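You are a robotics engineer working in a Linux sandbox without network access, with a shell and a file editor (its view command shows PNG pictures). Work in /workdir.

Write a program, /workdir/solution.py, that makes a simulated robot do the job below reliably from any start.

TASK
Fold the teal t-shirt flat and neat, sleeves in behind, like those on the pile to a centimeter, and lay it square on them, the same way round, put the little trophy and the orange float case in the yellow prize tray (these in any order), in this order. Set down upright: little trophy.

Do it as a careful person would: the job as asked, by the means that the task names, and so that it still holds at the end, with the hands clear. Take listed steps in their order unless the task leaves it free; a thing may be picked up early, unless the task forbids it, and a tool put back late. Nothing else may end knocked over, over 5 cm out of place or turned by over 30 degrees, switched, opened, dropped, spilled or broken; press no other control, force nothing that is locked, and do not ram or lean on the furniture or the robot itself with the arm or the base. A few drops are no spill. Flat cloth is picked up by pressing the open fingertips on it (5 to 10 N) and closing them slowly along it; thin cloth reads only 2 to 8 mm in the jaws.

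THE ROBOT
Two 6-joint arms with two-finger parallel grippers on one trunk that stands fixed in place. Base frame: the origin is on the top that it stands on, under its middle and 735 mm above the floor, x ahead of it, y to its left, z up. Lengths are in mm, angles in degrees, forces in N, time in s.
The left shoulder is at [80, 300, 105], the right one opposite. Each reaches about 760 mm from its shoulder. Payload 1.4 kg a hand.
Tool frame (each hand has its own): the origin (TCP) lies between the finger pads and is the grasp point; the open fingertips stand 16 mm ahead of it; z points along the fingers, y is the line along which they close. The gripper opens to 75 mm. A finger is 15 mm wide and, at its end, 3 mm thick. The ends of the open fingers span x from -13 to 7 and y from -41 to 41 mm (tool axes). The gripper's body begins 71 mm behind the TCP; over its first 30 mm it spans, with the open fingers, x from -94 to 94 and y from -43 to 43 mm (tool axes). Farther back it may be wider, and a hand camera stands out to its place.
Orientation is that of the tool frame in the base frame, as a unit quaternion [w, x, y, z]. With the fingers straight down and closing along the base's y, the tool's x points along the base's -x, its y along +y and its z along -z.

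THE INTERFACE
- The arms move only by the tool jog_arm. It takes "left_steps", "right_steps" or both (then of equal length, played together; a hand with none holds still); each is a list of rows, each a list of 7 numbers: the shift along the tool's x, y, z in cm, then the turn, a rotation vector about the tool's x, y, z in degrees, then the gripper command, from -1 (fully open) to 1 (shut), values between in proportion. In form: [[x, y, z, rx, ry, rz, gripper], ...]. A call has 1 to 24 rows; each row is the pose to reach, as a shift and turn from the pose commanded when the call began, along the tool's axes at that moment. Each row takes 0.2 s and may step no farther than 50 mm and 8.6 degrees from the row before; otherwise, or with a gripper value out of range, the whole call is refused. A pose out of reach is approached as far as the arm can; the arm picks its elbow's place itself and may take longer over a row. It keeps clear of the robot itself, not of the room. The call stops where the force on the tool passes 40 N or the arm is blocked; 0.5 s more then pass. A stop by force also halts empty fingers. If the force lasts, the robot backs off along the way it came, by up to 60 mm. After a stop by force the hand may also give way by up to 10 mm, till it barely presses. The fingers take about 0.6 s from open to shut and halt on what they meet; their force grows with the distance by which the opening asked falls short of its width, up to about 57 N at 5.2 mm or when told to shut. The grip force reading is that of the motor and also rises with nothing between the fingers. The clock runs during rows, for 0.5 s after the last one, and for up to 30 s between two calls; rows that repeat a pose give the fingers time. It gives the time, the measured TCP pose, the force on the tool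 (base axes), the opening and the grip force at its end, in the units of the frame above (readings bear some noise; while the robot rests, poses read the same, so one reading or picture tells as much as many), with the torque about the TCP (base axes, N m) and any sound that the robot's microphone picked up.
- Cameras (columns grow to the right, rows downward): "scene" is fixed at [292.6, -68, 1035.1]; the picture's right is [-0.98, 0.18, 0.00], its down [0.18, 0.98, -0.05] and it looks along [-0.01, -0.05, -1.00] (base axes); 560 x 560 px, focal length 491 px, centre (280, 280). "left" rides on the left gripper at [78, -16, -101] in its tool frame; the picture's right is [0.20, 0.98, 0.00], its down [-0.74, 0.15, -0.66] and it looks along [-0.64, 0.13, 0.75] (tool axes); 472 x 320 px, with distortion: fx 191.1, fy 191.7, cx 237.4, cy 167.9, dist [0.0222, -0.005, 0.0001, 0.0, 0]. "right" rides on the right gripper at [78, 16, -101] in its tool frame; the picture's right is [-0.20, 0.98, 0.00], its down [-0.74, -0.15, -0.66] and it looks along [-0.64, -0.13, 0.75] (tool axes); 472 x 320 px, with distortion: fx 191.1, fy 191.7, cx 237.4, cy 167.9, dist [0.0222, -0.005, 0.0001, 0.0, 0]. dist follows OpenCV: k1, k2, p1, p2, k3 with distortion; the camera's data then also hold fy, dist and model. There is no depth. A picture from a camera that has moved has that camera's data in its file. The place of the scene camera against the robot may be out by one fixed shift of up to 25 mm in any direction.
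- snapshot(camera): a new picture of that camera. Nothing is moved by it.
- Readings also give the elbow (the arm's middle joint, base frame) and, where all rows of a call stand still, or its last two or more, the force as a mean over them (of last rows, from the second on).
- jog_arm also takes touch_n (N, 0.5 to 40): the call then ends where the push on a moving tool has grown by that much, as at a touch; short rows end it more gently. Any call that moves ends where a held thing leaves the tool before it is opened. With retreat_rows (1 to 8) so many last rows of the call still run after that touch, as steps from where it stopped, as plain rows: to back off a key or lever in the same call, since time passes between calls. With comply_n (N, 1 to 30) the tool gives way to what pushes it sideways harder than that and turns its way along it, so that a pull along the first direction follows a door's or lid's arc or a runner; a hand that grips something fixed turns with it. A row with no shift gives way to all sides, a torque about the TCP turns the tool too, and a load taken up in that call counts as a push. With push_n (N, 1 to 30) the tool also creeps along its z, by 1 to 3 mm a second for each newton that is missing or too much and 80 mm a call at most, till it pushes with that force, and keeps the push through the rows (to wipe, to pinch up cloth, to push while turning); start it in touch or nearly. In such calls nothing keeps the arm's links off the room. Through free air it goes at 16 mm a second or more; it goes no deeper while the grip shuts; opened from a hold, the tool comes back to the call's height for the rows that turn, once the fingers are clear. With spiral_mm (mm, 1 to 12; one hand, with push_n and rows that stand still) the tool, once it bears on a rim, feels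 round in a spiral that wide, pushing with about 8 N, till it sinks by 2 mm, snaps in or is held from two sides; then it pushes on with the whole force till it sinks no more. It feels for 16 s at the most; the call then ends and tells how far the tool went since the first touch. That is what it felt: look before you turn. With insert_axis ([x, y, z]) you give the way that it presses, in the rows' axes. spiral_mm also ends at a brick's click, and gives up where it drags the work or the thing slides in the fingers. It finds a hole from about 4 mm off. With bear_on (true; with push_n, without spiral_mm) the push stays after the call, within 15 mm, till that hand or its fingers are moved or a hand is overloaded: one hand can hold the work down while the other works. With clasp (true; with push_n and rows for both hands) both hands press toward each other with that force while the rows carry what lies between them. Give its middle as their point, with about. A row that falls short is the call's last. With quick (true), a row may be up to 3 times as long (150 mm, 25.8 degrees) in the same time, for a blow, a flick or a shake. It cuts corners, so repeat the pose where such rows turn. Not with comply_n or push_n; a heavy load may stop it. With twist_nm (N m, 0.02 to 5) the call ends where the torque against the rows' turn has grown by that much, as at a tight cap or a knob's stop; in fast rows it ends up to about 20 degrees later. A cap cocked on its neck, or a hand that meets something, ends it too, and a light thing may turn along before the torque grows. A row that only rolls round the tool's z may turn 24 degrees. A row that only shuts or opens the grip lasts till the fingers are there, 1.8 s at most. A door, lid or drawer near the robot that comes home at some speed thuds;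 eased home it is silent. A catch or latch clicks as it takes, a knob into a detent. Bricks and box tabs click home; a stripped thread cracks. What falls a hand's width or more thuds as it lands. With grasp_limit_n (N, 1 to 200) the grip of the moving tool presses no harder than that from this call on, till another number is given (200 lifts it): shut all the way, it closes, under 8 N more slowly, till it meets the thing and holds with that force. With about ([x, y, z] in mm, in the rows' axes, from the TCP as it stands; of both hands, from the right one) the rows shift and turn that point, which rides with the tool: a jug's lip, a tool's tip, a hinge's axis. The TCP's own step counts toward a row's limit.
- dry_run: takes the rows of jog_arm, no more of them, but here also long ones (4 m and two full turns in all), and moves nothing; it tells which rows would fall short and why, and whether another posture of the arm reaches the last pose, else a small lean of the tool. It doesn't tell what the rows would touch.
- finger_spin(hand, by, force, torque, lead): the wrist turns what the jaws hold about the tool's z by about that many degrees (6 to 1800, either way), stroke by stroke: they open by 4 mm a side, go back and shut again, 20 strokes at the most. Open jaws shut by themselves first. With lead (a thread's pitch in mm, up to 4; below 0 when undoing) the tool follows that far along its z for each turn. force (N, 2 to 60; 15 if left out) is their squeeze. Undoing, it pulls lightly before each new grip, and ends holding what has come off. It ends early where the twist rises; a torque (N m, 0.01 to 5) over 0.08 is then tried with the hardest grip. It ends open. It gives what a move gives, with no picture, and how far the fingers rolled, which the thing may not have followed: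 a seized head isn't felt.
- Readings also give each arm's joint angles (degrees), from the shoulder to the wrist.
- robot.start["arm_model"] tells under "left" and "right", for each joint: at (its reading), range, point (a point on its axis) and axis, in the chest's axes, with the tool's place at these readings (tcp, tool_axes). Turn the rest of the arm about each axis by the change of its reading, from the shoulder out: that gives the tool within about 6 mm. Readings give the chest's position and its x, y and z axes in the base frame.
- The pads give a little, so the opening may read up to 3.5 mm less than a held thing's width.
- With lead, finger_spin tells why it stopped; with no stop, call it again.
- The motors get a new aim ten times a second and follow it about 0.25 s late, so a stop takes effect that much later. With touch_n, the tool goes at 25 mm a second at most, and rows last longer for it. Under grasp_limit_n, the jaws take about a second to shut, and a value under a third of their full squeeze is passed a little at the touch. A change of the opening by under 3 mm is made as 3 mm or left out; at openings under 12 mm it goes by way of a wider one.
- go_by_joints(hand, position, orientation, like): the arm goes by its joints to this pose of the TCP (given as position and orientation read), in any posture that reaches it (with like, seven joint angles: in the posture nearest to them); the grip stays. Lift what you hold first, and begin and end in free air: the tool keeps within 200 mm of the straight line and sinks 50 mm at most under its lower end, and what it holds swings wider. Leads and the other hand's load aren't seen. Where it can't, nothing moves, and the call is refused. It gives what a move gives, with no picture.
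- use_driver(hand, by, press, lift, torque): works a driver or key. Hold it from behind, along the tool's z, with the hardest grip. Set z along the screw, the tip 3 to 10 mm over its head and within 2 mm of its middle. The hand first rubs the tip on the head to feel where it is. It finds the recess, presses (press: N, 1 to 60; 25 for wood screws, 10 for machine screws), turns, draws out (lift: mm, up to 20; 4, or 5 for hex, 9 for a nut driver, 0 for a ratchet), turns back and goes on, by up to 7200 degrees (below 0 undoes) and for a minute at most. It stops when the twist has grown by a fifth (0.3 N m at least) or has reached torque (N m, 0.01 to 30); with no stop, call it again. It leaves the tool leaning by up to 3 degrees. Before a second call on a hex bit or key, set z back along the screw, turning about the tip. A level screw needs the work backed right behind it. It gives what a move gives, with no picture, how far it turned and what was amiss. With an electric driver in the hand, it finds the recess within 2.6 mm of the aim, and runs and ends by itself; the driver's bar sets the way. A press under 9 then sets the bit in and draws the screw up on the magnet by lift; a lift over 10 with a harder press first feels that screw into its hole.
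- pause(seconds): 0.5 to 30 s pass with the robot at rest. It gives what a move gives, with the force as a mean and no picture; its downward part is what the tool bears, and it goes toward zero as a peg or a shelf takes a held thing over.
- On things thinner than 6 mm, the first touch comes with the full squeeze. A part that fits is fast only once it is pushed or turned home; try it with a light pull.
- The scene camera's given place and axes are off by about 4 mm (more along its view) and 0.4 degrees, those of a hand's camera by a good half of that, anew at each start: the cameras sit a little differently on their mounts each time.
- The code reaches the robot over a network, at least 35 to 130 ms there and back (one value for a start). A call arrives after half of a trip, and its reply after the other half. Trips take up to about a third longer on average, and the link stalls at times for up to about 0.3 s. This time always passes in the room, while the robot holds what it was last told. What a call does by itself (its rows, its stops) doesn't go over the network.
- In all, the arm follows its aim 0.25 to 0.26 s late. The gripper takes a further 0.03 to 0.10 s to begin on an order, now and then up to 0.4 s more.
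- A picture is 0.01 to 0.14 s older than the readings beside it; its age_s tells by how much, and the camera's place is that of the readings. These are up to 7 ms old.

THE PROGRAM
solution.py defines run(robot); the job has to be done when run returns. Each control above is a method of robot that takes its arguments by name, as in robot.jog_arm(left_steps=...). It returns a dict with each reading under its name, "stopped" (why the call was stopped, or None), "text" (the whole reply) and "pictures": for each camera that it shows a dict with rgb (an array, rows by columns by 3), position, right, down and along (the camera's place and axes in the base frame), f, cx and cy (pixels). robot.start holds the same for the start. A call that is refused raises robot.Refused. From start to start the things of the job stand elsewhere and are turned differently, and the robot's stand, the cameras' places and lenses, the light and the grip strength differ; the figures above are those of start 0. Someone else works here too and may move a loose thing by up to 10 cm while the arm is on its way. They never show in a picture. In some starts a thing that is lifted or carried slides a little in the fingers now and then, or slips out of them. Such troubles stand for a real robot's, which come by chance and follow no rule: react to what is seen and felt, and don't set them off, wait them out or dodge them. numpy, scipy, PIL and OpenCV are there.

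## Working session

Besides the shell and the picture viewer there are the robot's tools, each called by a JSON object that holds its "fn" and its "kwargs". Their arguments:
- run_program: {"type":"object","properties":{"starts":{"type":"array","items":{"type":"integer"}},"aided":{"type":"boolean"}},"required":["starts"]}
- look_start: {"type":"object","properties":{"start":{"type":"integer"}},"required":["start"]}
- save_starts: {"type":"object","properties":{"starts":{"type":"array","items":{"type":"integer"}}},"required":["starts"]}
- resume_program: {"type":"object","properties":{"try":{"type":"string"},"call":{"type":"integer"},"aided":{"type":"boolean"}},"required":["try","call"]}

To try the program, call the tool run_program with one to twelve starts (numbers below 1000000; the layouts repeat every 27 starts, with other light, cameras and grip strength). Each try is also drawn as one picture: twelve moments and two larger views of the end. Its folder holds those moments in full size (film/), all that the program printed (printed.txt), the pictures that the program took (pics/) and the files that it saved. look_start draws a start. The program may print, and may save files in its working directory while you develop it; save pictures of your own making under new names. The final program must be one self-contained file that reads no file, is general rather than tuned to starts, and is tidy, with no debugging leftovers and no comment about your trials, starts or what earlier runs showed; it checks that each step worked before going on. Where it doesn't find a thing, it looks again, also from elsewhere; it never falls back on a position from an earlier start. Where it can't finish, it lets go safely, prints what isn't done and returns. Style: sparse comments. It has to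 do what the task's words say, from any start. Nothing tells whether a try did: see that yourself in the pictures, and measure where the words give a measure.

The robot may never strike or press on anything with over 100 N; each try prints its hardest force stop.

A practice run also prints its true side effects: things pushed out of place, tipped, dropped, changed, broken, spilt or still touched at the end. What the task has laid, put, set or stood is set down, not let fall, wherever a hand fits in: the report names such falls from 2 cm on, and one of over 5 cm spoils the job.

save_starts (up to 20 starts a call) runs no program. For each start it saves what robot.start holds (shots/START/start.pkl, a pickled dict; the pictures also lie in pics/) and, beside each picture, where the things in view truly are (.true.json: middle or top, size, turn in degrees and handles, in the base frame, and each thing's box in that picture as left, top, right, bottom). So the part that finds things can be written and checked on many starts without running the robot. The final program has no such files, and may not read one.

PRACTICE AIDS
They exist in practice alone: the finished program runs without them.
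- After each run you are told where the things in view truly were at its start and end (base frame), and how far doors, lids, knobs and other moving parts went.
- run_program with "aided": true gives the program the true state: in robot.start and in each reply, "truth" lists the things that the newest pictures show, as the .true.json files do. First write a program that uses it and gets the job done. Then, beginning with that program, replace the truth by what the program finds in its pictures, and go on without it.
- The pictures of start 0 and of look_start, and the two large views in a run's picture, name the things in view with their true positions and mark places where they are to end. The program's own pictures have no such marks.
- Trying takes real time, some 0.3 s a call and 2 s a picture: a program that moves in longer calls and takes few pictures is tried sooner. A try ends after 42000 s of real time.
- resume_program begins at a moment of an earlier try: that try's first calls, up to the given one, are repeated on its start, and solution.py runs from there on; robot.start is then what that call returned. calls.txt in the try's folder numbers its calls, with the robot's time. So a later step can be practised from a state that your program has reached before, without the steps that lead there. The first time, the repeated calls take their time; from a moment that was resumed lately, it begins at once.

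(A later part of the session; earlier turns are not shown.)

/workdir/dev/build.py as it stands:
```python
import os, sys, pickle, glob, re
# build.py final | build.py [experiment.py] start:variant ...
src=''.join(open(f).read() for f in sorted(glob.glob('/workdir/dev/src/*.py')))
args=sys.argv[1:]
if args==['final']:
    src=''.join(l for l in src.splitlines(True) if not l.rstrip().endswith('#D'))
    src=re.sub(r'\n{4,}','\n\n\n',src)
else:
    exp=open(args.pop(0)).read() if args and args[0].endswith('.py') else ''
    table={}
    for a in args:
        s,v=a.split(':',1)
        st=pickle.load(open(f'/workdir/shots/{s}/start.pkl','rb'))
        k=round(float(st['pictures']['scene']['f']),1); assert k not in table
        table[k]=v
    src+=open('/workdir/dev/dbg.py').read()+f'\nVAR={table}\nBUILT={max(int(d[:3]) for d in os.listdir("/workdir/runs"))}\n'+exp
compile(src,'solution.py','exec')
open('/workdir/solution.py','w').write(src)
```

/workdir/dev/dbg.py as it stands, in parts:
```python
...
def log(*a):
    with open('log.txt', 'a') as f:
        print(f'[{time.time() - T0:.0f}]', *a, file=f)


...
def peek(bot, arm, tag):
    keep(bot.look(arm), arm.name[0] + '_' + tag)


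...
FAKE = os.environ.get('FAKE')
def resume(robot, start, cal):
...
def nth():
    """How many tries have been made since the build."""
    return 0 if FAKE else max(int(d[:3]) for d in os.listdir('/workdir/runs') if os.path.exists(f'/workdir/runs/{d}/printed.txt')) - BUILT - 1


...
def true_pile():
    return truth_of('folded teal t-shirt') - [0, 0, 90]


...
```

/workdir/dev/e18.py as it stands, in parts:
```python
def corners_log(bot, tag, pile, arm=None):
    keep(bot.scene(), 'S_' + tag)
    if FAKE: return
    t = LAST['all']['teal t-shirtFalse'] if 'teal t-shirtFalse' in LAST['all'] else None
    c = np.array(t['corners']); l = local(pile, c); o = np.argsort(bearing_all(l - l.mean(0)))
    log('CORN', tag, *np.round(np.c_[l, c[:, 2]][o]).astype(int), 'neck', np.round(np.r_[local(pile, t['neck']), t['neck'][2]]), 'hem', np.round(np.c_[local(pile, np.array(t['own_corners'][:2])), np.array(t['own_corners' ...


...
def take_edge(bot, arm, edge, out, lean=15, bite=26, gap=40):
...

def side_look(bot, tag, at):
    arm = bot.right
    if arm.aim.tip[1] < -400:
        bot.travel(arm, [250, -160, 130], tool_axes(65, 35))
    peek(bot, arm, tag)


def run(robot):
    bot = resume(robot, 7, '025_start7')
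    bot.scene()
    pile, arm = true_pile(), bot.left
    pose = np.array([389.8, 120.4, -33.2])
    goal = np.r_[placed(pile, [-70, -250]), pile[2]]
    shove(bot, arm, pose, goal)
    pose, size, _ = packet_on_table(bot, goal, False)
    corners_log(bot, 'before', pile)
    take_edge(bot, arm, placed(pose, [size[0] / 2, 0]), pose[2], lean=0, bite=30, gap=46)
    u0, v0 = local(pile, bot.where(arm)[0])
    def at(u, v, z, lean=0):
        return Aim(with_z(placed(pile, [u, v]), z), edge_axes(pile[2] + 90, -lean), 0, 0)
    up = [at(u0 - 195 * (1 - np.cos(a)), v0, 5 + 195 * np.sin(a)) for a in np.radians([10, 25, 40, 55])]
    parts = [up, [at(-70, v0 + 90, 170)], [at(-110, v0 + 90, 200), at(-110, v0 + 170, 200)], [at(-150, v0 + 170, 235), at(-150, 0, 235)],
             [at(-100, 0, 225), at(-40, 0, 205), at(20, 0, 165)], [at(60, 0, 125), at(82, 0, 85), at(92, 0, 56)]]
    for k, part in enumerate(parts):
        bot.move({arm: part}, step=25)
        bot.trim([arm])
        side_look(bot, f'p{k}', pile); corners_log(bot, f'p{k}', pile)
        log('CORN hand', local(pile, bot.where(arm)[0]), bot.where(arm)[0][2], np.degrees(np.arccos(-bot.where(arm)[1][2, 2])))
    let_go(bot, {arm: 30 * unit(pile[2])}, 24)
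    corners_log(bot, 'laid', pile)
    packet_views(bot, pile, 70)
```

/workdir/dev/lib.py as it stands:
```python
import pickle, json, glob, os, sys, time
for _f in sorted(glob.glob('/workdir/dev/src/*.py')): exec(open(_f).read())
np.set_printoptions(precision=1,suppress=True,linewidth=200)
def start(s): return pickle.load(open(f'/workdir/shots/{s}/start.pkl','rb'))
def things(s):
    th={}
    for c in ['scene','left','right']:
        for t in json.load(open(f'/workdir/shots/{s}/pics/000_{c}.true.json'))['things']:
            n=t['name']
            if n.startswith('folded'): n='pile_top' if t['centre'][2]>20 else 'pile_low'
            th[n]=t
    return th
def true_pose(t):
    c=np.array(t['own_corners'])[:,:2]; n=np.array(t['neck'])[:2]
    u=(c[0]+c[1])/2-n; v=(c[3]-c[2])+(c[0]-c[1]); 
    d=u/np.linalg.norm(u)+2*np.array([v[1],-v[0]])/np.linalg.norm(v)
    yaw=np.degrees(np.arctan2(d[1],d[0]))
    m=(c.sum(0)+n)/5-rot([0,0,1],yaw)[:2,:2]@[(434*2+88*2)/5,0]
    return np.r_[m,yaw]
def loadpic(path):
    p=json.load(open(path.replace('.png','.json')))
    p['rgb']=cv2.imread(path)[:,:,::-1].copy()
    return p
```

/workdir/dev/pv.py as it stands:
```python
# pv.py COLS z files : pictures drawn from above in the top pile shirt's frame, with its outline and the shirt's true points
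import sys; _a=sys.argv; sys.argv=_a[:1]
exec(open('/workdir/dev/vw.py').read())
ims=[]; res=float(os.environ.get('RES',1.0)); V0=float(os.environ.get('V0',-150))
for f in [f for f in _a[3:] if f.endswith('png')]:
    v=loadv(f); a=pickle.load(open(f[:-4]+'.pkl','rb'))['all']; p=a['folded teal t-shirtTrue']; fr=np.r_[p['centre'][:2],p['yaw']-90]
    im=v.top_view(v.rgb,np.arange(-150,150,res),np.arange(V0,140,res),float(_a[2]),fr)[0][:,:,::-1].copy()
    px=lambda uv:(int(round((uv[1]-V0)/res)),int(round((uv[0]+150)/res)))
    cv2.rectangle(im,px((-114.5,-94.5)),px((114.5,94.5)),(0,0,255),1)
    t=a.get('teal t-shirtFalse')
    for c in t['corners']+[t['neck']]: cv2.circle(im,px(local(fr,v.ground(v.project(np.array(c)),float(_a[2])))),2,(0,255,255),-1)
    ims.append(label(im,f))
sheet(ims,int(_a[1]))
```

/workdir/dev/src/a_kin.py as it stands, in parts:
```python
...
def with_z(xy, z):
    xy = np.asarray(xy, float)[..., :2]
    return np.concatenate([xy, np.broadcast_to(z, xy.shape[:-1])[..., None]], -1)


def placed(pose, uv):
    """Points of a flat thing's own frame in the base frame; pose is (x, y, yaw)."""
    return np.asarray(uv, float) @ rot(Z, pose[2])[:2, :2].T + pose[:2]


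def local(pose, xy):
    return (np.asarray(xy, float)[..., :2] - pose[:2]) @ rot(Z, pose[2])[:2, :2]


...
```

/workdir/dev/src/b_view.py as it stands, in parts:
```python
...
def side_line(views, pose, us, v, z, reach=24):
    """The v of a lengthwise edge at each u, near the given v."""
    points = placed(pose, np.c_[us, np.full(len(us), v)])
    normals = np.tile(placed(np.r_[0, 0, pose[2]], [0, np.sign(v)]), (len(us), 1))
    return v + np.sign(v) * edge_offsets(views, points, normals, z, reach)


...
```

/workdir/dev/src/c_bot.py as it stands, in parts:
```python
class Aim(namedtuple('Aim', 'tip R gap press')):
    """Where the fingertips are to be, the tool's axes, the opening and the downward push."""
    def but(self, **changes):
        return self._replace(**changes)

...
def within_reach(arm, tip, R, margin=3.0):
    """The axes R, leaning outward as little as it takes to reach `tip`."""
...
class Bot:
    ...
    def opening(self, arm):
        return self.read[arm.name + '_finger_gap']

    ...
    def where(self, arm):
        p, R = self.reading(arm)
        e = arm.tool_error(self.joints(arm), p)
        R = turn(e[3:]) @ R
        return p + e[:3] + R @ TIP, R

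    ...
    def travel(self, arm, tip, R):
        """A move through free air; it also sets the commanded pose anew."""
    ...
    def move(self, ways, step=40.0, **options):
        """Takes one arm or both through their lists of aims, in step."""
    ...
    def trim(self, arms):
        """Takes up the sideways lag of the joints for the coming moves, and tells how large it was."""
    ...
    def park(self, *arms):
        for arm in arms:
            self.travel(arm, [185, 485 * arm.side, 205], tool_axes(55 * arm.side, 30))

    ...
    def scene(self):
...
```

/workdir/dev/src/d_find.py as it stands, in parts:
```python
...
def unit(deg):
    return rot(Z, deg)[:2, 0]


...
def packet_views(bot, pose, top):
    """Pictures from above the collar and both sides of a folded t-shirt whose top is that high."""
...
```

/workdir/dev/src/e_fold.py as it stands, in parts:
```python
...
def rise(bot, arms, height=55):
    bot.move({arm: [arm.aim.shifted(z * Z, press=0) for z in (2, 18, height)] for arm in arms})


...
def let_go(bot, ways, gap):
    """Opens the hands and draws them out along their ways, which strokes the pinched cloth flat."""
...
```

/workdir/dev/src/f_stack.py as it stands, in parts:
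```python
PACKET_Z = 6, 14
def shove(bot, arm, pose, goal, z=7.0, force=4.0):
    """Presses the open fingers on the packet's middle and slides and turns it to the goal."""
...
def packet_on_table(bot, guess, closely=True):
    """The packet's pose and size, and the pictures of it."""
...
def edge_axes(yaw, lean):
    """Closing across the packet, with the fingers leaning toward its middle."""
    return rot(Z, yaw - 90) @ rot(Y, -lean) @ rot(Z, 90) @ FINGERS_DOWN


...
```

```bash
cd /workdir; cat > dev/y.sh <<'E'
# y.sh runfolder : side pictures (right camera) and top views of a transfer
cd /workdir
grep -E "^\[[0-9]+\] (CORN|gap|edge down|laid|packet|union|print|on pile)" runs/$1/log.txt | cut -d']' -f2- | sed 's/  */ /g;s/\[ /[/g' | cut -c1-150
V0=-340 RES=1.9 python3 dev/pv.py 6 35 $(ls runs/$1/v/*_S_*.png | grep -v packet | tail -6)
python3 - $1 <<'P'
import cv2,numpy as np,glob,sys
a=cv2.imread('dev/o.png'); fs=sorted(glob.glob(f'runs/{sys.argv[1]}/v/*_r_*.png'))[-6:]+sorted(glob.glob(f'runs/{sys.argv[1]}/v/*_l_packet.png'))[-3:]
ims=[cv2.imread(f)[:240,46:426] for f in fs]
while len(ims)%4: ims.append(ims[0]*0)
b=np.vstack([np.hstack(ims[k:k+4]) for k in range(0,len(ims),4)])
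a=cv2.resize(a,(b.shape[1],int(a.shape[0]*b.shape[1]/a.shape[1])));cv2.imwrite('dev/o.png',np.vstack([a,b]))
P
E
bash dev/y.sh 034_start7
```

```text
 packet [326.7 124.3 -18.4] [222. 199.] 2.7289012738853504
 CORN before [-151 -339 15] [34 -341 18] [9 -150 14] [-169 -173 24] neck [-169. -246. 4.] hem [-150. -263. 20. -171. -233. 2.] top 38.0 pile [0. 0.] 0
 gap 3.6 -23.057632100713914 -0.864690846513561
 CORN p0 [-122 -317 7] [-12 -317 150] [-32 -154 154] [-137 -138 22] neck [-147. -222. 4.] hem [-119. -242. 7. -132. -202. 2.] top 194.0 pile [0. 0.] 0
 CORN hand [-61.3 -238.1] 162.58637147129735 1.8274103639855923
 CORN p1 [-125 -231 4] [-12 -218 152] [-38 -77 155] [-146 -60 22] neck [-150. -136. 9.] hem [-118. -185. 3. -137. -135. 6.] top 199.0 pile [0. 0.] 0
 CORN hand [-72.9 -152. ] 167.69901956049918 2.749956876143029
 CORN p2 [-181 -141 11] [-75 -138 156] [-75 -3 187] [-167 13 45] neck [-128. -41. 11.] hem [-132. -143. 2. -130. -72. 1.] top 230.0 pile [0. 0.] 0
 CORN hand [-111.3 -71.5] 197.75151146945137 9.113314624577884
 CORN p3 [-222 -60 37] [-108 -63 186] [-89 48 62] [-214 79 95] neck [-158. 42. 49.] hem [-132. -65. 7. -145. 38. 20.] top 266.0 pile [0. 0.] 0
 CORN hand [-150.2 -1. ] 232.15661922864345 16.680649715152835
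 CORN p4 [-139 -89 43] [21 -64 110] [34 71 152] [-110 107 64] neck [-123. 43. 34.] hem [-132. -73. 28. -131. 26. 32.] top 197.0 pile [0. 0.] 0
 CORN hand [17.9 1.7] 163.67323679069443 13.76426041547837
 CORN p5 [-93 -114 64] [82 -62 61] [81 80 54] [-69 124 54] neck [-97. 32. 47.] hem [-102. -94. 49. -111. 17. 46.] top 91.0 pile [0. 0.] 0
 CORN hand [91.1 -0.2] 57.25972066982538 12.885502131384408
 CORN laid [-96 -113 54] [95 -43 62] [82 81 50] [-70 124 45] neck [-96. 32. 44.] hem [-103. -95. 48. -112. 17. 43.] top 88.0 pile [0. 0.] 0
```

View /workdir/dev/o.png

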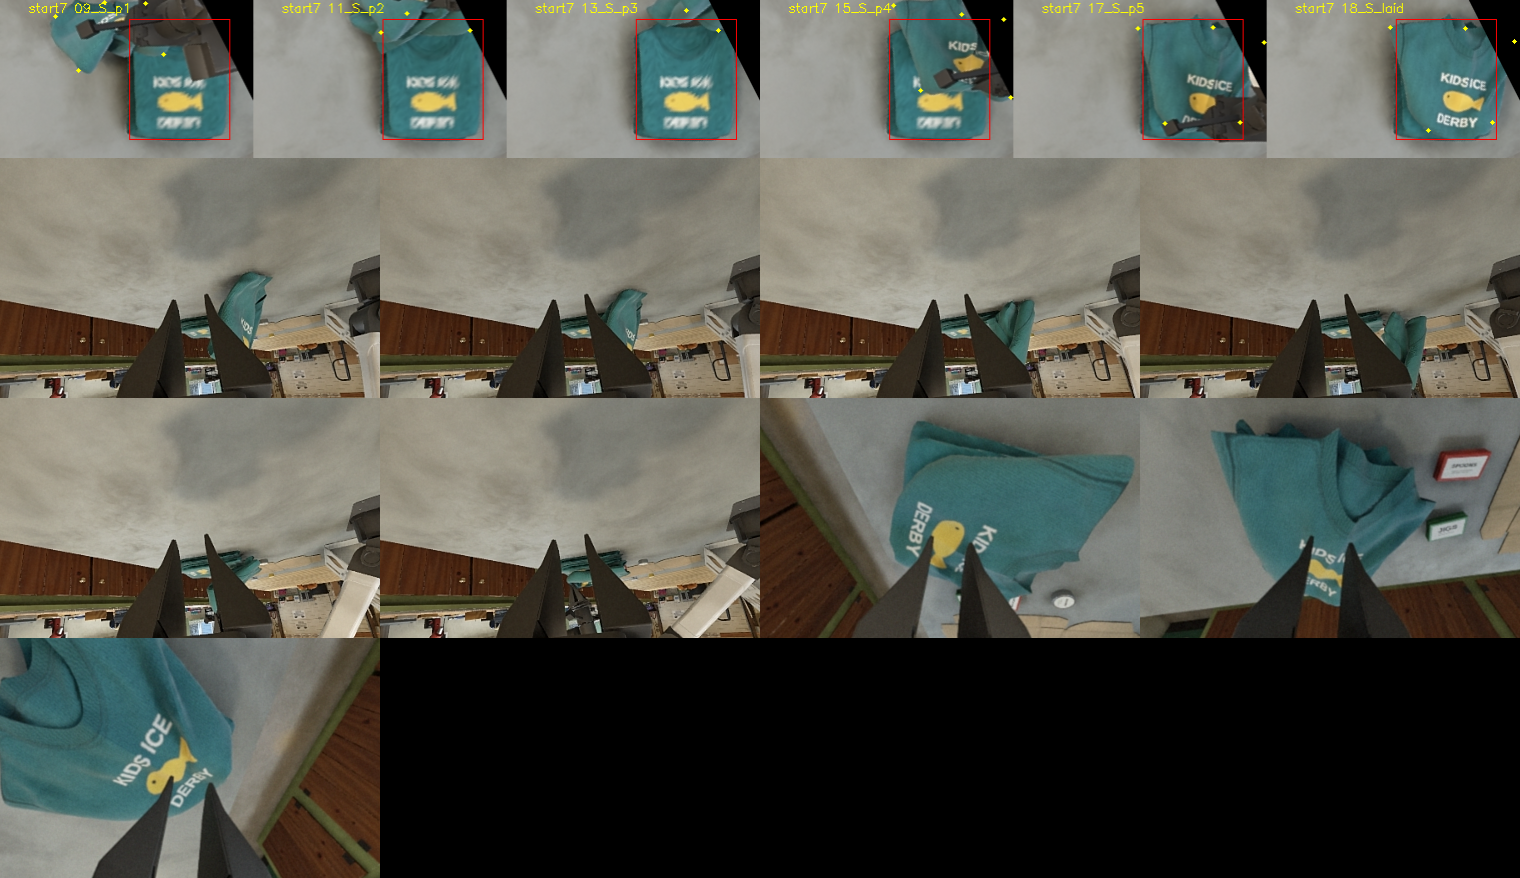

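```bash
cd /workdir
python3 - <<'E'
s=open('dev/e18.py').read()
s=s[:s.index('def side_look')]+'''def run(robot):
    bot = resume(robot, 7, '025_start7')
    bot.scene()
    pile, arm = true_pile(), bot.left
    pose = np.array([389.8, 120.4, -33.2])
    top, back = [(135, -195), (118, -210)][nth()]
    goal = np.r_[placed(pile, [back + 108, -250]), pile[2]]
    shove(bot, arm, pose, goal)
    pose, size, _ = packet_on_table(bot, goal, False)
    corners_log(bot, 'before', pile)
    take_edge(bot, arm, placed(pose, [size[0] / 2, 0]), pose[2], lean=0, bite=30, gap=46)
    u0, v0 = local(pile, bot.where(arm)[0])
    def at(u, v, z, lean=0):
        return Aim(with_z(placed(pile, [u, v]), z), edge_axes(pile[2] + 90, -lean), 0, 0)
    L = 190
    up = [at(u0 - L + np.sqrt(L * L - z * z), v0, z + 3) for z in (25, 70, top)]
    u1 = u0 - L + np.sqrt(L * L - top * top)
    parts = [up, [at(u1, -130, top)], [at(u1, 0, top)], [at(u1 + 35, 0, top + 8), at(35, 0, top + 8)], [at(65, 0, 115), at(84, 0, 82), at(92, 0, 56)]]
    for k, part in enumerate(parts):
        bot.move({arm: part}, step=25)
        bot.trim([arm])
        peek(bot, arm, f'p{k}'); corners_log(bot, f'p{k}', pile)
        log('CORN hand', local(pile, bot.where(arm)[0]), bot.where(arm)[0][2])
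    let_go(bot, {arm: 30 * unit(pile[2])}, 24)
    corners_log(bot, 'laid', pile)
    bot.move({arm: [arm.aim.but(gap=72)]})
    packet_views(bot, pile, 70)
'''
open('dev/e19.py','w').write(s)
s=open('dev/y.sh').read().replace("*_r_*.png'))[-6:]+sorted(glob.glob(f'runs/{sys.argv[1]}/v/*_l_packet.png'))[-3:]","*_l_*.png'))[-8:]")
open('dev/y.sh','w').write(s)
E
python3 dev/build.py dev/e19.py && python3 dev/fake.py 7 2>&1 | tail -2
```

```text
[1] CORN hand [92.  0.] 55.96186283105358
7 calls 29 t 38
```

{"fn": "resume_program", "kwargs": {"try": "025_start7", "call": 193, "aided": true}}

```text
start 7: the program ran to its end; ended at 241 s after 44 calls; force stops 0; side effects: none; picture: runs/035_start7/film.png
truly, at the start (base frame, mm): teal t-shirt middle [406.0, -60.0, 2.0], its own corners (two of the hem, then the upper outer ends) [[637.0, 107.0, 2.0], [637.0, -226.0, 2.0], [291.0, -312.0, 3.0], [291.0, 192.0, 3.0]], the middle of its top edge [203.0, -60.0, 2.0], 100% lying open; little trophy middle [521.0, -291.0, 26.0], turned 59.0 degrees; derby tray top [376.0, -390.0, 4.0], turned 80.0 degrees; orange float case middle [518.0, -419.0, 11.0], turned 113.0 degrees; folded teal t-shirt middle [482.0, 328.0, 31.0], turned 68.0 degrees; folded teal t-shirt middle [484.0, 319.0, 10.0], turned 65.0 degrees; sinker tin middle [352.0, 505.0, 8.0], turned 90.0 degrees; spoon case middle [442.0, 507.0, 8.0], turned 82.0 degrees; jig case middle [532.0, 510.0, 8.0], turned 96.0 degrees; yellow prize tray middle [376.0, -390.0, 14.0], turned 80.0 degrees; flat box left back ear middle [355.0, 591.0, 2.0], turned to 0.0 degrees (shut 90.0, open 0.0); flat box left side middle [449.0, 591.0, 2.0], turned to 0.0 degrees (shut 90.0, open 0.0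); flat box left front ear middle [545.0, 591.0, 2.0], turned to -0.0 degrees (shut 90.0, open 0.0); flat box middle [449.0, 705.0, 2.0], turned 90.0 degrees; flat box front wall middle [543.0, 705.0, 2.0], turned to -0.0 degrees (shut 90.0, open 0.0)
truly, at the end (base frame, mm): teal t-shirt middle [480.0, 306.0, 61.0], its own corners (two of the hem, then the upper outer ends) [[380.0, 299.0, 70.0], [367.0, 344.0, 49.0], [481.0, 304.0, 68.0], [441.0, 334.0, 72.0]], the middle of its top edge [378.0, 348.0, 56.0], 25% lying open; little trophy middle [521.0, -291.0, 26.0], turned 59.0 degrees; derby tray top [376.0, -390.0, 4.0], turned 80.0 degrees; orange float case middle [518.0, -419.0, 11.0], turned 113.0 degrees; yellow prize tray middle [376.0, -390.0, 14.0], turned 80.0 degrees; folded teal t-shirt middle [491.0, 342.0, 31.0], turned 48.0 degrees; folded teal t-shirt middle [484.0, 320.0, 10.0], turned 65.0 degrees
truly, parts that move: flat box left back ear turns from 90 (shut) to 0 (open) degrees: 0 at the start, 0 to 0 on the way, 0 at the end; flat box left side turns from 90 (shut) to 0 (open) degrees: 0 at the start, 0 to 0 on the way, 0 at the end; flat box left front ear turns from 90 (shut) to 0 (open) degrees: -0 at the start, -0 to -0 on the way, -0 at the end; flat box front wall turns from 90 (shut) to 0 (open) degrees: -0 at the start, -0 to -0 on the way, -0 at the end; flat box left lid wing turns from 90 (shut) to 0 (open) degrees: 0 at the start, 0 to 0 on the way, 0 at the end; flat box lid turns from 90 (shut) to 0 (open) degrees: -0 at the start, -0 to -0 on the way, -0 at the end; flat box back wall turns from 90 (shut) to 0 (open) degrees: -0 at the start, -0 to -0 on the way, -0 at the end; flat box right lid wing turns from 90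 (shut) to 0 (open) degrees: 0 at the start, 0 to 0 on the way, 0 at the end
```

```bash
cd /workdir; bash dev/y.sh 035_start7
```

```text
 packet [309.4 131.7 -17.6] [221.6 199.8] 0.8519108280254777
 CORN before [-171 -339 15] [15 -343 18] [-8 -151 14] [-187 -173 25] neck [-187. -245. 4.] hem [-169. -262. 20. -189. -232. 2.] top 38.0 pile [0. 0.] 
 gap 3.8 -22.235897473040854 -0.5656844441387889
 CORN p0 [-146 -327 13] [-17 -329 120] [-32 -153 122] [-192 -189 2] neck [-175. -236. 2.] hem [-145. -249. 14. -159. -212. 2.] top 164.0 pile [0. 0.] 
 CORN hand [-54. -239.2] 132.9752940630365
 CORN p1 [-150 -226 4] [6 -208 130] [-38 -50 116] [-168 -78 5] neck [-164. -172. 2.] hem [-125. -185. 14. -147. -154. 2.] top 165.0 pile [0. 0.] 0
 CORN hand [-55.3 -129.8] 133.24320712352505
 CORN p2 [-141 -129 18] [6 -69 114] [-40 50 107] [-192 0 4] neck [-176. -47. 4.] hem [-159. -89. 25. -174. -66. 2.] top 164.0 pile [1.4 12.4] -16
 CORN hand [-55.5 -0.1] 134.38184889745426
 CORN p3 [-136 -77 45] [73 -74 106] [41 54 116] [-114 73 42] neck [-131. -26. 40.] hem [-109. -70. 53. -132. -34. 29.] top 172.0 pile [3.1 16.4] -20
 CORN hand [30.5 2.6] 141.08331492247868
 CORN p4 [-74 -115 48] [96 -81 44] [93 46 75] [-89 73 55] neck [-104. -21. 58.] hem [-81. -63. 74. -111. -30. 52.] top 90.0 pile [3.1 16.4] -20
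 CORN hand [91.6 -1.1] 57.6145876214233
 CORN laid [-77 -113 50] [97 -82 45] [92 53 76] [-90 74 50] neck [-104. -20. 56.] hem [-84. -65. 70. -113. -28. 49.] top 89.0 pile [3.1 16.4] -20
```

View /workdir/dev/o.png

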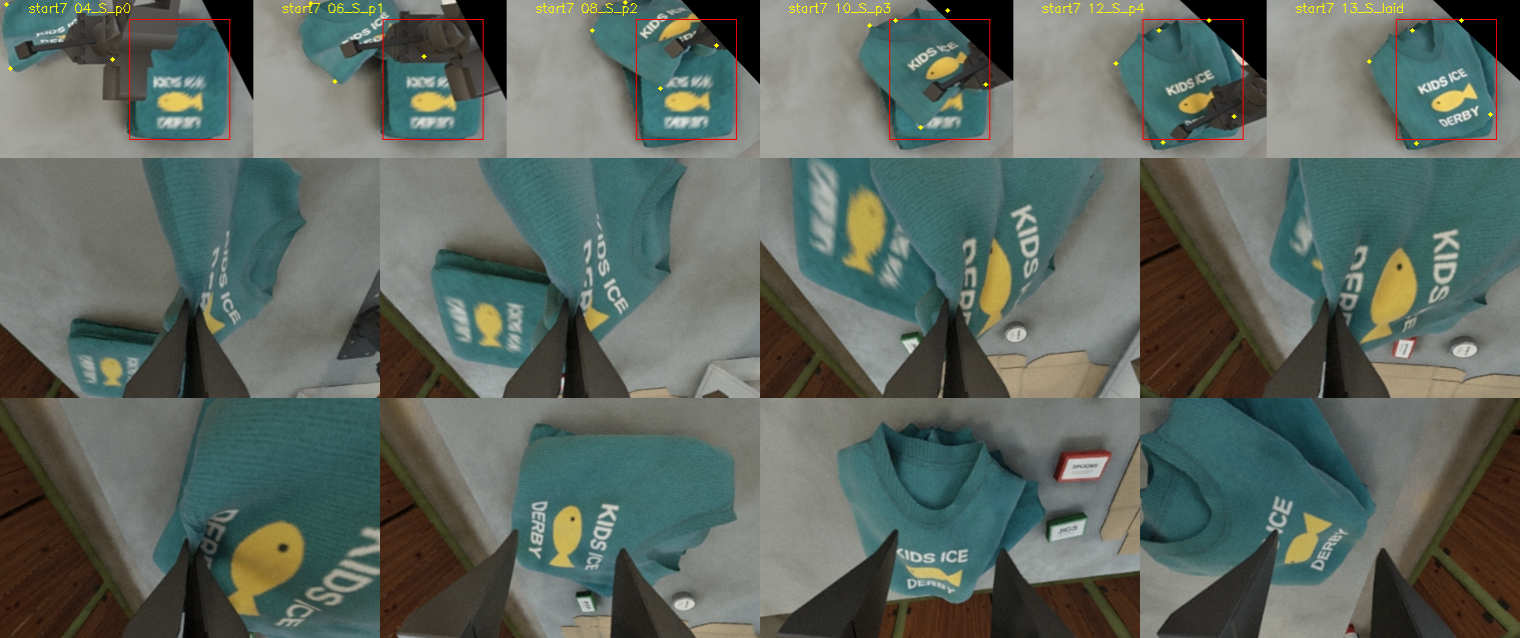

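```bash
cd /workdir
sed -n '1,12p' dev/e15.py > dev/e20.py; cat >> dev/e20.py <<'E'


def take_edge(bot, arm, inner, yaw, gap=44, thick=7.0, most=35):
    def at(g, z, press=0):
        R = edge_axes(yaw, min(most, np.degrees(np.arcsin(thick / max(g, 10)))))
        R = within_reach(arm, with_z(inner, 10), R)
        down = R[:, 1] * -np.sign(R[2, 1])
        return Aim(with_z(inner + down[:2] * max(g, 8) / 2, z - down[2] * max(g, 8) / 2), R, g, press)
    bot.travel(arm, at(gap, 90).tip, at(gap, 90).R)
    for z in (55, 40):
        bot.move({arm: [at(gap, z)]})
        bot.trim([arm])
    bot.move({arm: [at(gap, 10), at(gap, 0, 3)]}, step=15)
    z = bot.where(arm)[0][2] - at(gap, 0).tip[2]
    bot.move({arm: [at(g, min(z, 0), 6) for g in (gap, gap - 6, gap - 12, gap - 18, 21, 17, 14, 12, 10, 6, 0, 0)]})
    log('gap', bot.opening(arm), 'z', z, bot.where(arm)[0] - with_z(inner, 0))


def press_drag(bot, arm, pile, a, b, force=4, gap=70):
    a, b = (with_z(placed(pile, p), 48) for p in (a, b))
    R = within_reach(arm, max((a, b), key=arm.distance) + 12 * Z, edge_axes(pile[2] + 90, 0))
    bot.travel(arm, a + 80 * Z, R)
    bot.move({arm: [Aim(a + 45 * Z, R, gap, 0)]})
    bot.trim([arm])
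    bot.move({arm: [Aim(a + 10 * Z, R, gap, 0), Aim(a, R, gap, force - 1)]}, step=15)
    level = bot.where(arm)[0][2]
    bot.move({arm: [Aim(with_z(a, level), R, gap, force), Aim(with_z(b, level), R, gap, force)]}, step=15)
    log('CORN hand', local(pile, bot.where(arm)[0]), level)
    rise(bot, [arm], 60)


def run(robot):
    bot = resume(robot, 7, '025_start7')
    bot.scene()
    pile, arm = true_pile(), bot.left
    pose = np.array([389.8, 120.4, -33.2])
    goal = np.r_[placed(pile, [0, -272]), pile[2]]
    shove(bot, arm, pose, goal)
    pose, size, _ = packet_on_table(bot, goal, False)
    corners_log(bot, 'before', pile)
    v = np.nanmedian(side_line([bot.scene()], pose, np.arange(-15., 26, 4), 95, PACKET_Z)) if not FAKE else 95
    take_edge(bot, arm, placed(pose, [0, v - 32]), pose[2])
    peek(bot, arm, 'edge')
    u0, v0 = local(pile, bot.where(arm)[0])
    def at(v, z, lean=30):
        return Aim(with_z(placed(pile, [0, v]), z), edge_axes(pile[2], lean), 0, 0)
    for k, part in enumerate([[at(v0, 30), at(v0 + 10, 100), at(v0 + 40, 135)], [at(-70, 145), at(-25, 145)], [at(-5, 110), at(5, 58)]]):
        bot.move({arm: part}, step=25)
        peek(bot, arm, f'p{k}'); corners_log(bot, f'p{k}', pile)
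    let_go(bot, {arm: 25 * unit(pile[2] + 90)}, 24)
    corners_log(bot, 'laid', pile)
    press_drag(bot, arm, pile, [0, -10], [0, 62])
    bot.park(arm)
    corners_log(bot, 'end', pile)
    packet_views(bot, pile, 70)
E
python3 dev/build.py dev/e20.py && python3 dev/fake.py 7 2>&1 | tail -3
```

```text
[1] gap 3.5 z -5.943613629542584 [ 0.2  9.6 -2.7]
[2] CORN hand [-4.5 60.7] 39.50637875340301
7 calls 32 t 41
```

{"fn": "resume_program", "kwargs": {"try": "025_start7", "call": 193, "aided": true}}

```text
start 7: the program ran to its end; ended at 257 s after 53 calls; force stops 0; side effects: none; picture: runs/036_start7/film.png
truly, at the start (base frame, mm): teal t-shirt middle [406.0, -60.0, 2.0], its own corners (two of the hem, then the upper outer ends) [[637.0, 107.0, 2.0], [637.0, -226.0, 2.0], [291.0, -312.0, 3.0], [291.0, 192.0, 3.0]], the middle of its top edge [203.0, -60.0, 2.0], 100% lying open; little trophy middle [521.0, -291.0, 26.0], turned 59.0 degrees; derby tray top [376.0, -390.0, 4.0], turned 80.0 degrees; orange float case middle [518.0, -419.0, 11.0], turned 113.0 degrees; folded teal t-shirt middle [482.0, 328.0, 31.0], turned 68.0 degrees; folded teal t-shirt middle [484.0, 319.0, 10.0], turned 65.0 degrees; sinker tin middle [352.0, 505.0, 8.0], turned 90.0 degrees; spoon case middle [442.0, 507.0, 8.0], turned 82.0 degrees; jig case middle [532.0, 510.0, 8.0], turned 96.0 degrees; yellow prize tray middle [376.0, -390.0, 14.0], turned 80.0 degrees; flat box left back ear middle [355.0, 591.0, 2.0], turned to 0.0 degrees (shut 90.0, open 0.0); flat box left side middle [449.0, 591.0, 2.0], turned to 0.0 degrees (shut 90.0, open 0.0); flat box left front ear middle [545.0, 591.0, 2.0], turned to -0.0 degrees (shut 90.0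, open 0.0); flat box middle [449.0, 705.0, 2.0], turned 90.0 degrees; flat box front wall middle [543.0, 705.0, 2.0], turned to -0.0 degrees (shut 90.0, open 0.0)
truly, at the end (base frame, mm): teal t-shirt middle [473.0, 263.0, 37.0], its own corners (two of the hem, then the upper outer ends) [[385.0, 197.0, 15.0], [328.0, 247.0, 5.0], [479.0, 268.0, 56.0], [407.0, 214.0, 11.0]], the middle of its top edge [395.0, 314.0, 44.0], 33% lying open; little trophy middle [521.0, -291.0, 26.0], turned 59.0 degrees; derby tray top [376.0, -390.0, 4.0], turned 80.0 degrees; orange float case middle [518.0, -419.0, 11.0], turned 113.0 degrees; yellow prize tray middle [376.0, -390.0, 14.0], turned 80.0 degrees; folded teal t-shirt middle [487.0, 338.0, 31.0], turned 69.0 degrees; folded teal t-shirt middle [488.0, 330.0, 10.0], turned 66.0 degrees
truly, parts that move: flat box left back ear turns from 90 (shut) to 0 (open) degrees: 0 at the start, 0 to 0 on the way, 0 at the end; flat box left side turns from 90 (shut) to 0 (open) degrees: 0 at the start, 0 to 0 on the way, 0 at the end; flat box left front ear turns from 90 (shut) to 0 (open) degrees: -0 at the start, -0 to -0 on the way, -0 at the end; flat box front wall turns from 90 (shut) to 0 (open) degrees: -0 at the start, -0 to -0 on the way, -0 at the end; flat box left lid wing turns from 90 (shut) to 0 (open) degrees: 0 at the start, 0 to 0 on the way, 0 at the end; flat box wall top turns from 90 (shut) to 0 (open) degrees: -0 at the start, -0 to -0 on the way, -0 at the end; flat box inner wall turns from 90 (shut) to 0 (open) degrees: 0 at the start, 0 to 0 on the way, 0 at the end
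```

```bash
cd /workdir; bash dev/y.sh 036_start7
```

```text
 packet [379.5 81.7 -16.7] [220. 198.5] 2.771979124849458
 CORN before [-84 -360 15] [101 -360 17] [72 -168 14] [-105 -196 26] neck [-103. -269. 4.] hem [-86. -285. 21. -107. -255. 2.] top 39.0 pile [0. 0.] 0
 gap 6.3 z 0.3021238584262065 [-0.4 5.7 2.1]
 CORN p0 [-46 -321 5] [124 -275 22] [-33 -111 81] [-105 -158 15] neck [-70. -203. 33.] hem [-70. -251. 28. -107. -247. 3.] top 157.0 pile [0. 0.] 0
 CORN p1 [-114 -157 16] [-32 -227 11] [137 -122 28] [-54 3 91] neck [-66. -91. 49.] hem [-47. -179. 26. -113. -159. 6.] top 176.0 pile [0. 0.] 0
 CORN p2 [-114 -157 15] [-32 -229 8] [139 -123 14] [29 17 77] neck [-69. -90. 44.] hem [-48. -179. 25. -113. -159. 6.] top 89.0 pile [0. 0.] 0
 CORN laid [-108 -113 13] [-32 -229 8] [139 -122 14] [33 37 71] neck [-70. -90. 43.] hem [-49. -178. 24. -113. -159. 6.] top 78.0 pile [0. 0.] 0
 CORN hand [-0.5 48.5] 46.26515491077657
 CORN end [-18 -215 7] [140 -96 33] [30 80 55] [-88 49 43] neck [-75. -46. 44.] hem [-41. -158. 15. -112. -133. 5.] top 68.0 pile [0.9 11.1] 1
```

View /workdir/dev/o.png

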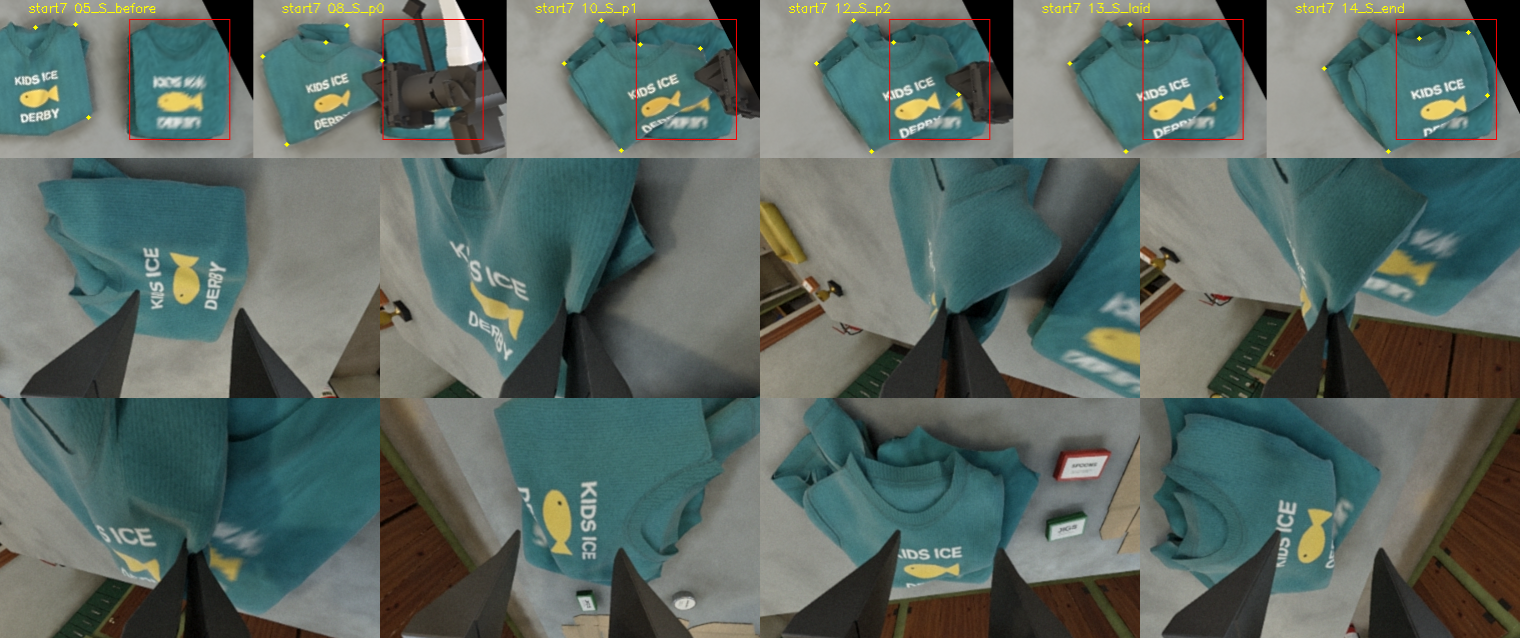

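```bash
cd /workdir; python3 - <<'E'
import cv2,numpy as np,glob
fs=[sorted(glob.glob(f'runs/{r}/v/*l_edge.png'))[-1] for r in ('036_start7','025_start12','025_start22','025_start26')]+sorted(glob.glob('runs/036_start7/v/*l_p0.png'))+sorted(glob.glob('runs/025_start22/v/*l_over.png'))
ims=[]
for f in fs:
    im=cv2.imread(f)[0:190,190:350].astype(np.float32)/255
    ims.append(cv2.resize((im**0.6*255).astype(np.uint8),None,fx=2.6,fy=2.6,interpolation=cv2.INTER_CUBIC))
cv2.imwrite('dev/o.png',np.vstack([np.hstack(ims[:3]),np.hstack(ims[3:])]))
E
for s in 0 6 7 9 12 16 20 22 25 26; do echo $s $(grep -E "^\[[0-9]+\] (edge down|gap )" runs/025_start$s/log.txt | cut -d']' -f2- | tr '\n' ' ') $(grep -E "^\[[0-9]+\] packet" runs/025_start$s/log.txt | tail -1| cut -d']' -f3) ; done | cut -c1-220
```

```text
0 edge down [ 4.7 91.4] 4.401231748638251 gap 7.1 [ 2.5 76.5] [226.8 195.
6 edge down [ 3.7 92.7] 4.573994330401796 gap 3.5 [ 4.4 80.6] [224.8 196.
7 edge down [ 5.5 90.7] 3.167770764245903 gap 6.3 [ 4.4 77. ] [231.8 193.9
9 edge down [ 4.7 95.5] 6.816383972363113 gap 7.2 [ 3.5 82.4] [229.4 201.7
12 edge down [ 4.1 94.6] 7.395605940285687 gap 4.3 [ 2.1 78.8] [229.6 198.5
16 edge down [ 3.7 96.3] 3.8725950423073705 gap 6.1 [ 1.2 77.9] [226.9 205.3
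20 edge down [ 5.2 91.1] 3.4548378993292346 gap 6.9 [ 4.5 78.7] [226.8 193.9
22 edge down [ 4.2 94.2] 4.71226484576137 gap 3.3 [ 2.6 81.2] [229.7 199.
25 edge down [ 6. 97.2] 8.764977778505992 gap 3.5 [ 0.7 83.1] [213.6 210.1
26 edge down [ 5. 92.8] 6.235709641750068 gap 3.5 [ 4.9 80.8] [224.5 198.7
```

View /workdir/dev/o.png

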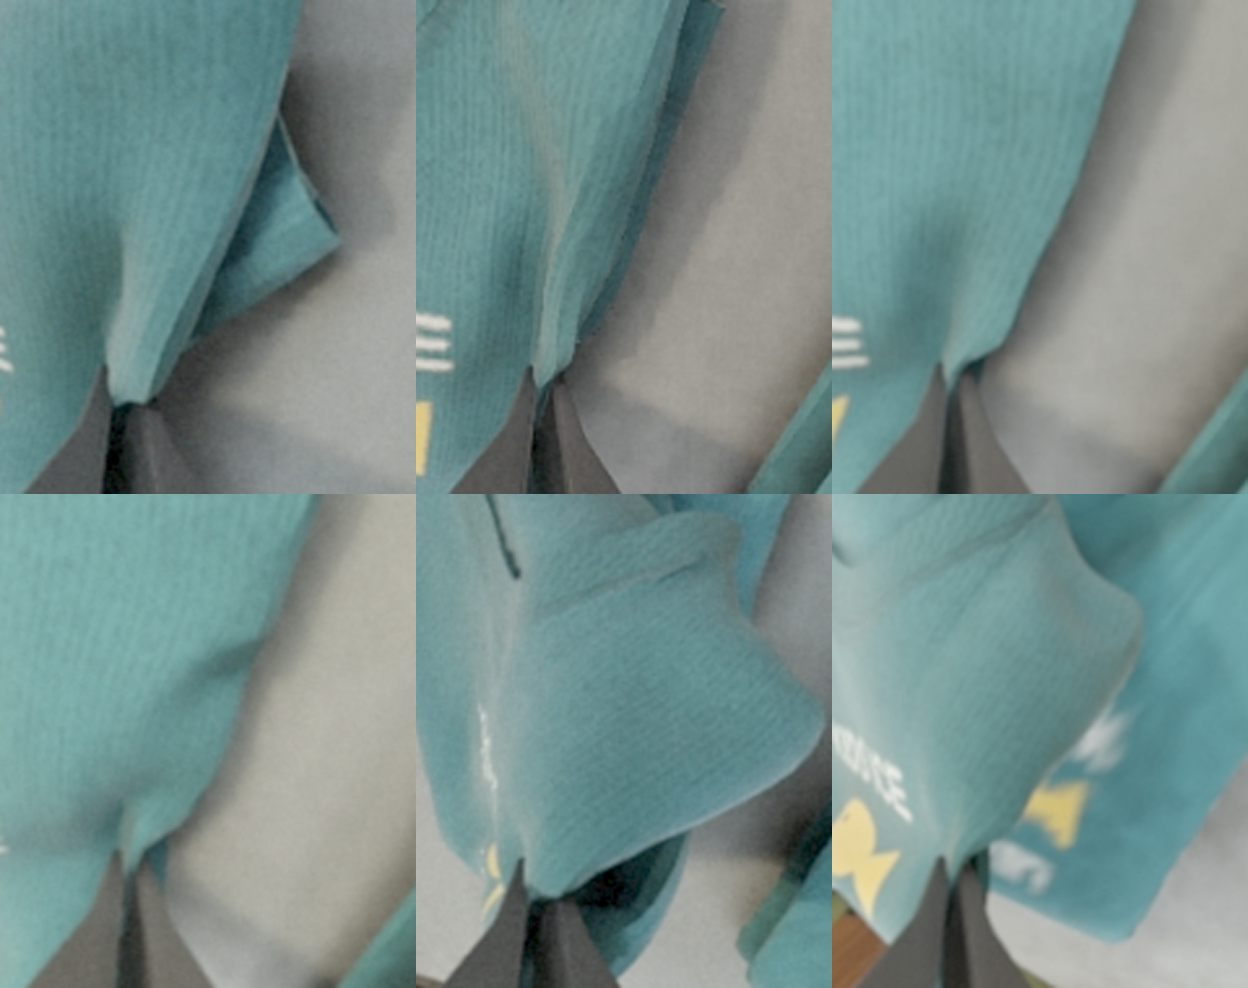

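```bash
cd /workdir
sed -n '160,172p' runs/025_start12/calls.txt | cut -c1-100
python3 - <<'E'
s=open('dev/e20.py').read()
s=s[:s.index('def press_drag')]+'''def press_drag(bot, arm, pile, a, b, force=3, gap=24, across=90):
    a, b = (with_z(placed(pile, p), 48) for p in (a, b))
    R = within_reach(arm, max((a, b), key=arm.distance) + 12 * Z, edge_axes(pile[2] + across, 0))
    bot.travel(arm, a + 80 * Z, R)
    bot.move({arm: [Aim(a + 45 * Z, R, gap, 0)]})
    bot.trim([arm])
    bot.move({arm: [Aim(a + 10 * Z, R, gap, 0), Aim(a, R, gap, force - 1)]}, step=15)
    level = bot.where(arm)[0][2]
    first = local(pile, bot.where(arm)[0])
    bot.move({arm: [Aim(with_z(a, level), R, gap, force), Aim(with_z(b, level), R, gap, force)]}, step=10)
    log('CORN hand', first, local(pile, bot.where(arm)[0]), level)
    rise(bot, [arm], 60)


def transfer(bot, pile, pose, along=-8, bite=30, path=None, strokes=()):
    arm = bot.left
    v = np.nanmedian(side_line([bot.scene()], pose, np.arange(-25., 16, 4), 95, PACKET_Z)) if not FAKE else 95
    take_edge(bot, arm, placed(pose, [along, v - bite]), pose[2])
    peek(bot, arm, 'edge')
    v0, v1 = local(pile, bot.where(arm)[0])[1], local(pose, bot.where(arm)[0])[1] + 10
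    def at(v, z, lean=30):
        return Aim(with_z(placed(pile, [along, v]), z), edge_axes(pile[2], lean), 0, 0)
    for k, part in enumerate(path(v0, v1)):
        bot.move({arm: [at(*p) for p in part]}, step=25)
        bot.trim([arm])
        peek(bot, arm, f'p{k}'); corners_log(bot, f'p{k}', pile)
    log('CORN hand', local(pile, bot.where(arm)[0]), v1)
    let_go(bot, {arm: 25 * unit(pile[2] + 90)}, 24)
    corners_log(bot, 'laid', pile)
    for stroke in strokes:
        press_drag(bot, arm, pile, *stroke)
        bot.park(arm)
        corners_log(bot, 'stroke', pile)
    bot.move({arm: [arm.aim.but(gap=72)]})
    packet_views(bot, pile, 70)


def run(robot):
    bot = resume(robot, 12, '025_start12')
    bot.scene()
    pile, arm = true_pile(), bot.left
    pose, size, _ = packet_on_table(bot, np.array([375., 52, 6]), False)
    goal = np.r_[placed(pile, [0, -272]), pile[2]]
    shove(bot, arm, pose, goal)
    pose, size, _ = packet_on_table(bot, goal, False)
    corners_log(bot, 'before', pile)
    up = lambda v0, top: [(v0, 30), (v0 + 10, 100), (v0 + 50, top), (-50, top + 5)]
    steep = lambda v0, v1: [up(v0, 150), [(v1 - 60, 150)], [(v1 - 26, 112), (v1 - 10, 75), (v1, 56)]]
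    V = [dict(path=steep, strokes=[([70, 62], [96, 62]), ([-62, 55], [-88, 55])])][nth()]
    transfer(bot, pile, pose, **V)
'''
open('dev/e21.py','w').write(s)
E
python3 dev/build.py dev/e21.py && python3 dev/fake.py 12 2>&1 | tail -3
```

```text
160 168.4 s go_by_joints
161 168.4 s snapshot
162 170.3 s go_by_joints
163 170.3 s snapshot
164 171.4 s go_by_joints
165 171.4 s snapshot
166 172.8 s go_by_joints
167 172.9 s snapshot
168 174.7 s go_by_joints
169 176.4 s go_by_joints
170 177.7 s jog_arm
171 178.4 s jog_arm
172 179.8 s jog_arm
[1] CORN hand [67.7 62.7] [92.5 63. ] 43.47040381952005
[1] CORN hand [-64.1  55.6] [-91.   55.8] 45.35453648277678
12 calls 43 t 54
```

{"fn": "resume_program", "kwargs": {"try": "025_start12", "call": 168, "aided": true}}

```text
start 12: the program ran to its end; ended at 232 s after 55 calls; force stops 0; side effects: none; picture: runs/037_start12/film.png
truly, at the start (base frame, mm): teal t-shirt middle [344.0, -117.0, 2.0], its own corners (two of the hem, then the upper outer ends) [[572.0, 54.0, 2.0], [579.0, -279.0, 2.0], [234.0, -372.0, 3.0], [224.0, 133.0, 3.0]], the middle of its top edge [141.0, -121.0, 2.0], 100% lying open; little trophy middle [511.0, -324.0, 26.0], turned -59.0 degrees; derby tray top [312.0, -472.0, 4.0], turned 95.0 degrees; orange float case middle [525.0, -456.0, 11.0], turned 95.0 degrees; folded teal t-shirt middle [352.0, 287.0, 31.0], turned 96.0 degrees; folded teal t-shirt middle [352.0, 280.0, 10.0], turned 94.0 degrees; spoon case middle [392.0, 457.0, 8.0], turned 82.0 degrees; sinker tin middle [302.0, 455.0, 8.0], turned 90.0 degrees; jig case middle [482.0, 460.0, 8.0], turned 96.0 degrees; yellow prize tray middle [312.0, -472.0, 14.0], turned 95.0 degrees; flat box left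 side middle [399.0, 541.0, 2.0], turned to 0.0 degrees (shut 90.0, open 0.0); flat box left back ear middle [305.0, 541.0, 2.0], turned to 0.0 degrees (shut 90.0, open 0.0); flat box left front ear middle [495.0, 541.0, 2.0], turned to -0.0 degrees (shut 90.0, open 0.0); flat box middle [399.0, 655.0, 2.0], turned 90.0 degrees; flat box front wall middle [493.0, 655.0, 2.0], turned to -0.0 degrees (shut 90.0, open 0.0); flat box wall top middle [519.0, 655.0, 2.0], turned to -0.0 degrees (shut 90.0, open 0.0)
truly, at the end (base frame, mm): teal t-shirt middle [355.0, 293.0, 53.0], its own corners (two of the hem, then the upper outer ends) [[261.0, 251.0, 52.0], [257.0, 300.0, 49.0], [356.0, 255.0, 46.0], [329.0, 328.0, 54.0]], the middle of its top edge [254.0, 284.0, 44.0], 28% lying open; little trophy middle [511.0, -324.0, 26.0], turned -59.0 degrees; derby tray top [312.0, -472.0, 4.0], turned 95.0 degrees; orange float case middle [525.0, -456.0, 11.0], turned 95.0 degrees; yellow prize tray middle [312.0, -472.0, 14.0], turned 95.0 degrees; folded teal t-shirt middle [352.0, 287.0, 31.0], turned 96.0 degrees; folded teal t-shirt middle [352.0, 280.0, 10.0], turned 94.0 degrees; jig case middle [482.0, 460.0, 8.0], turned 96.0 degrees
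truly, parts that move: flat box left side turns from 90 (shut) to 0 (open) degrees: 0 at the start, 0 to 0 on the way, 0 at the end; flat box left back ear turns from 90 (shut) to 0 (open) degrees: 0 at the start, 0 to 0 on the way, 0 at the end; flat box left front ear turns from 90 (shut) to 0 (open) degrees: -0 at the start, -0 to -0 on the way, -0 at the end; flat box front wall turns from 90 (shut) to 0 (open) degrees: -0 at the start, -0 to -0 on the way, -0 at the end; flat box wall top turns from 90 (shut) to 0 (open) degrees: -0 at the start, -0 to -0 on the way, -0 at the end; flat box inner wall turns from 90 (shut) to 0 (open) degrees: 0 at the start, 0 to 0 on the way, 0 at the end; flat box back wall turns from 90 (shut) to 0 (open) degrees: -0 at the start, -0 to -0 on the way, -0 at the end; flat box left lid wing turns from 90 (shut) to 0 (open) degrees: 0 at the start, 0 to 0 on the way, 0 at the end
```

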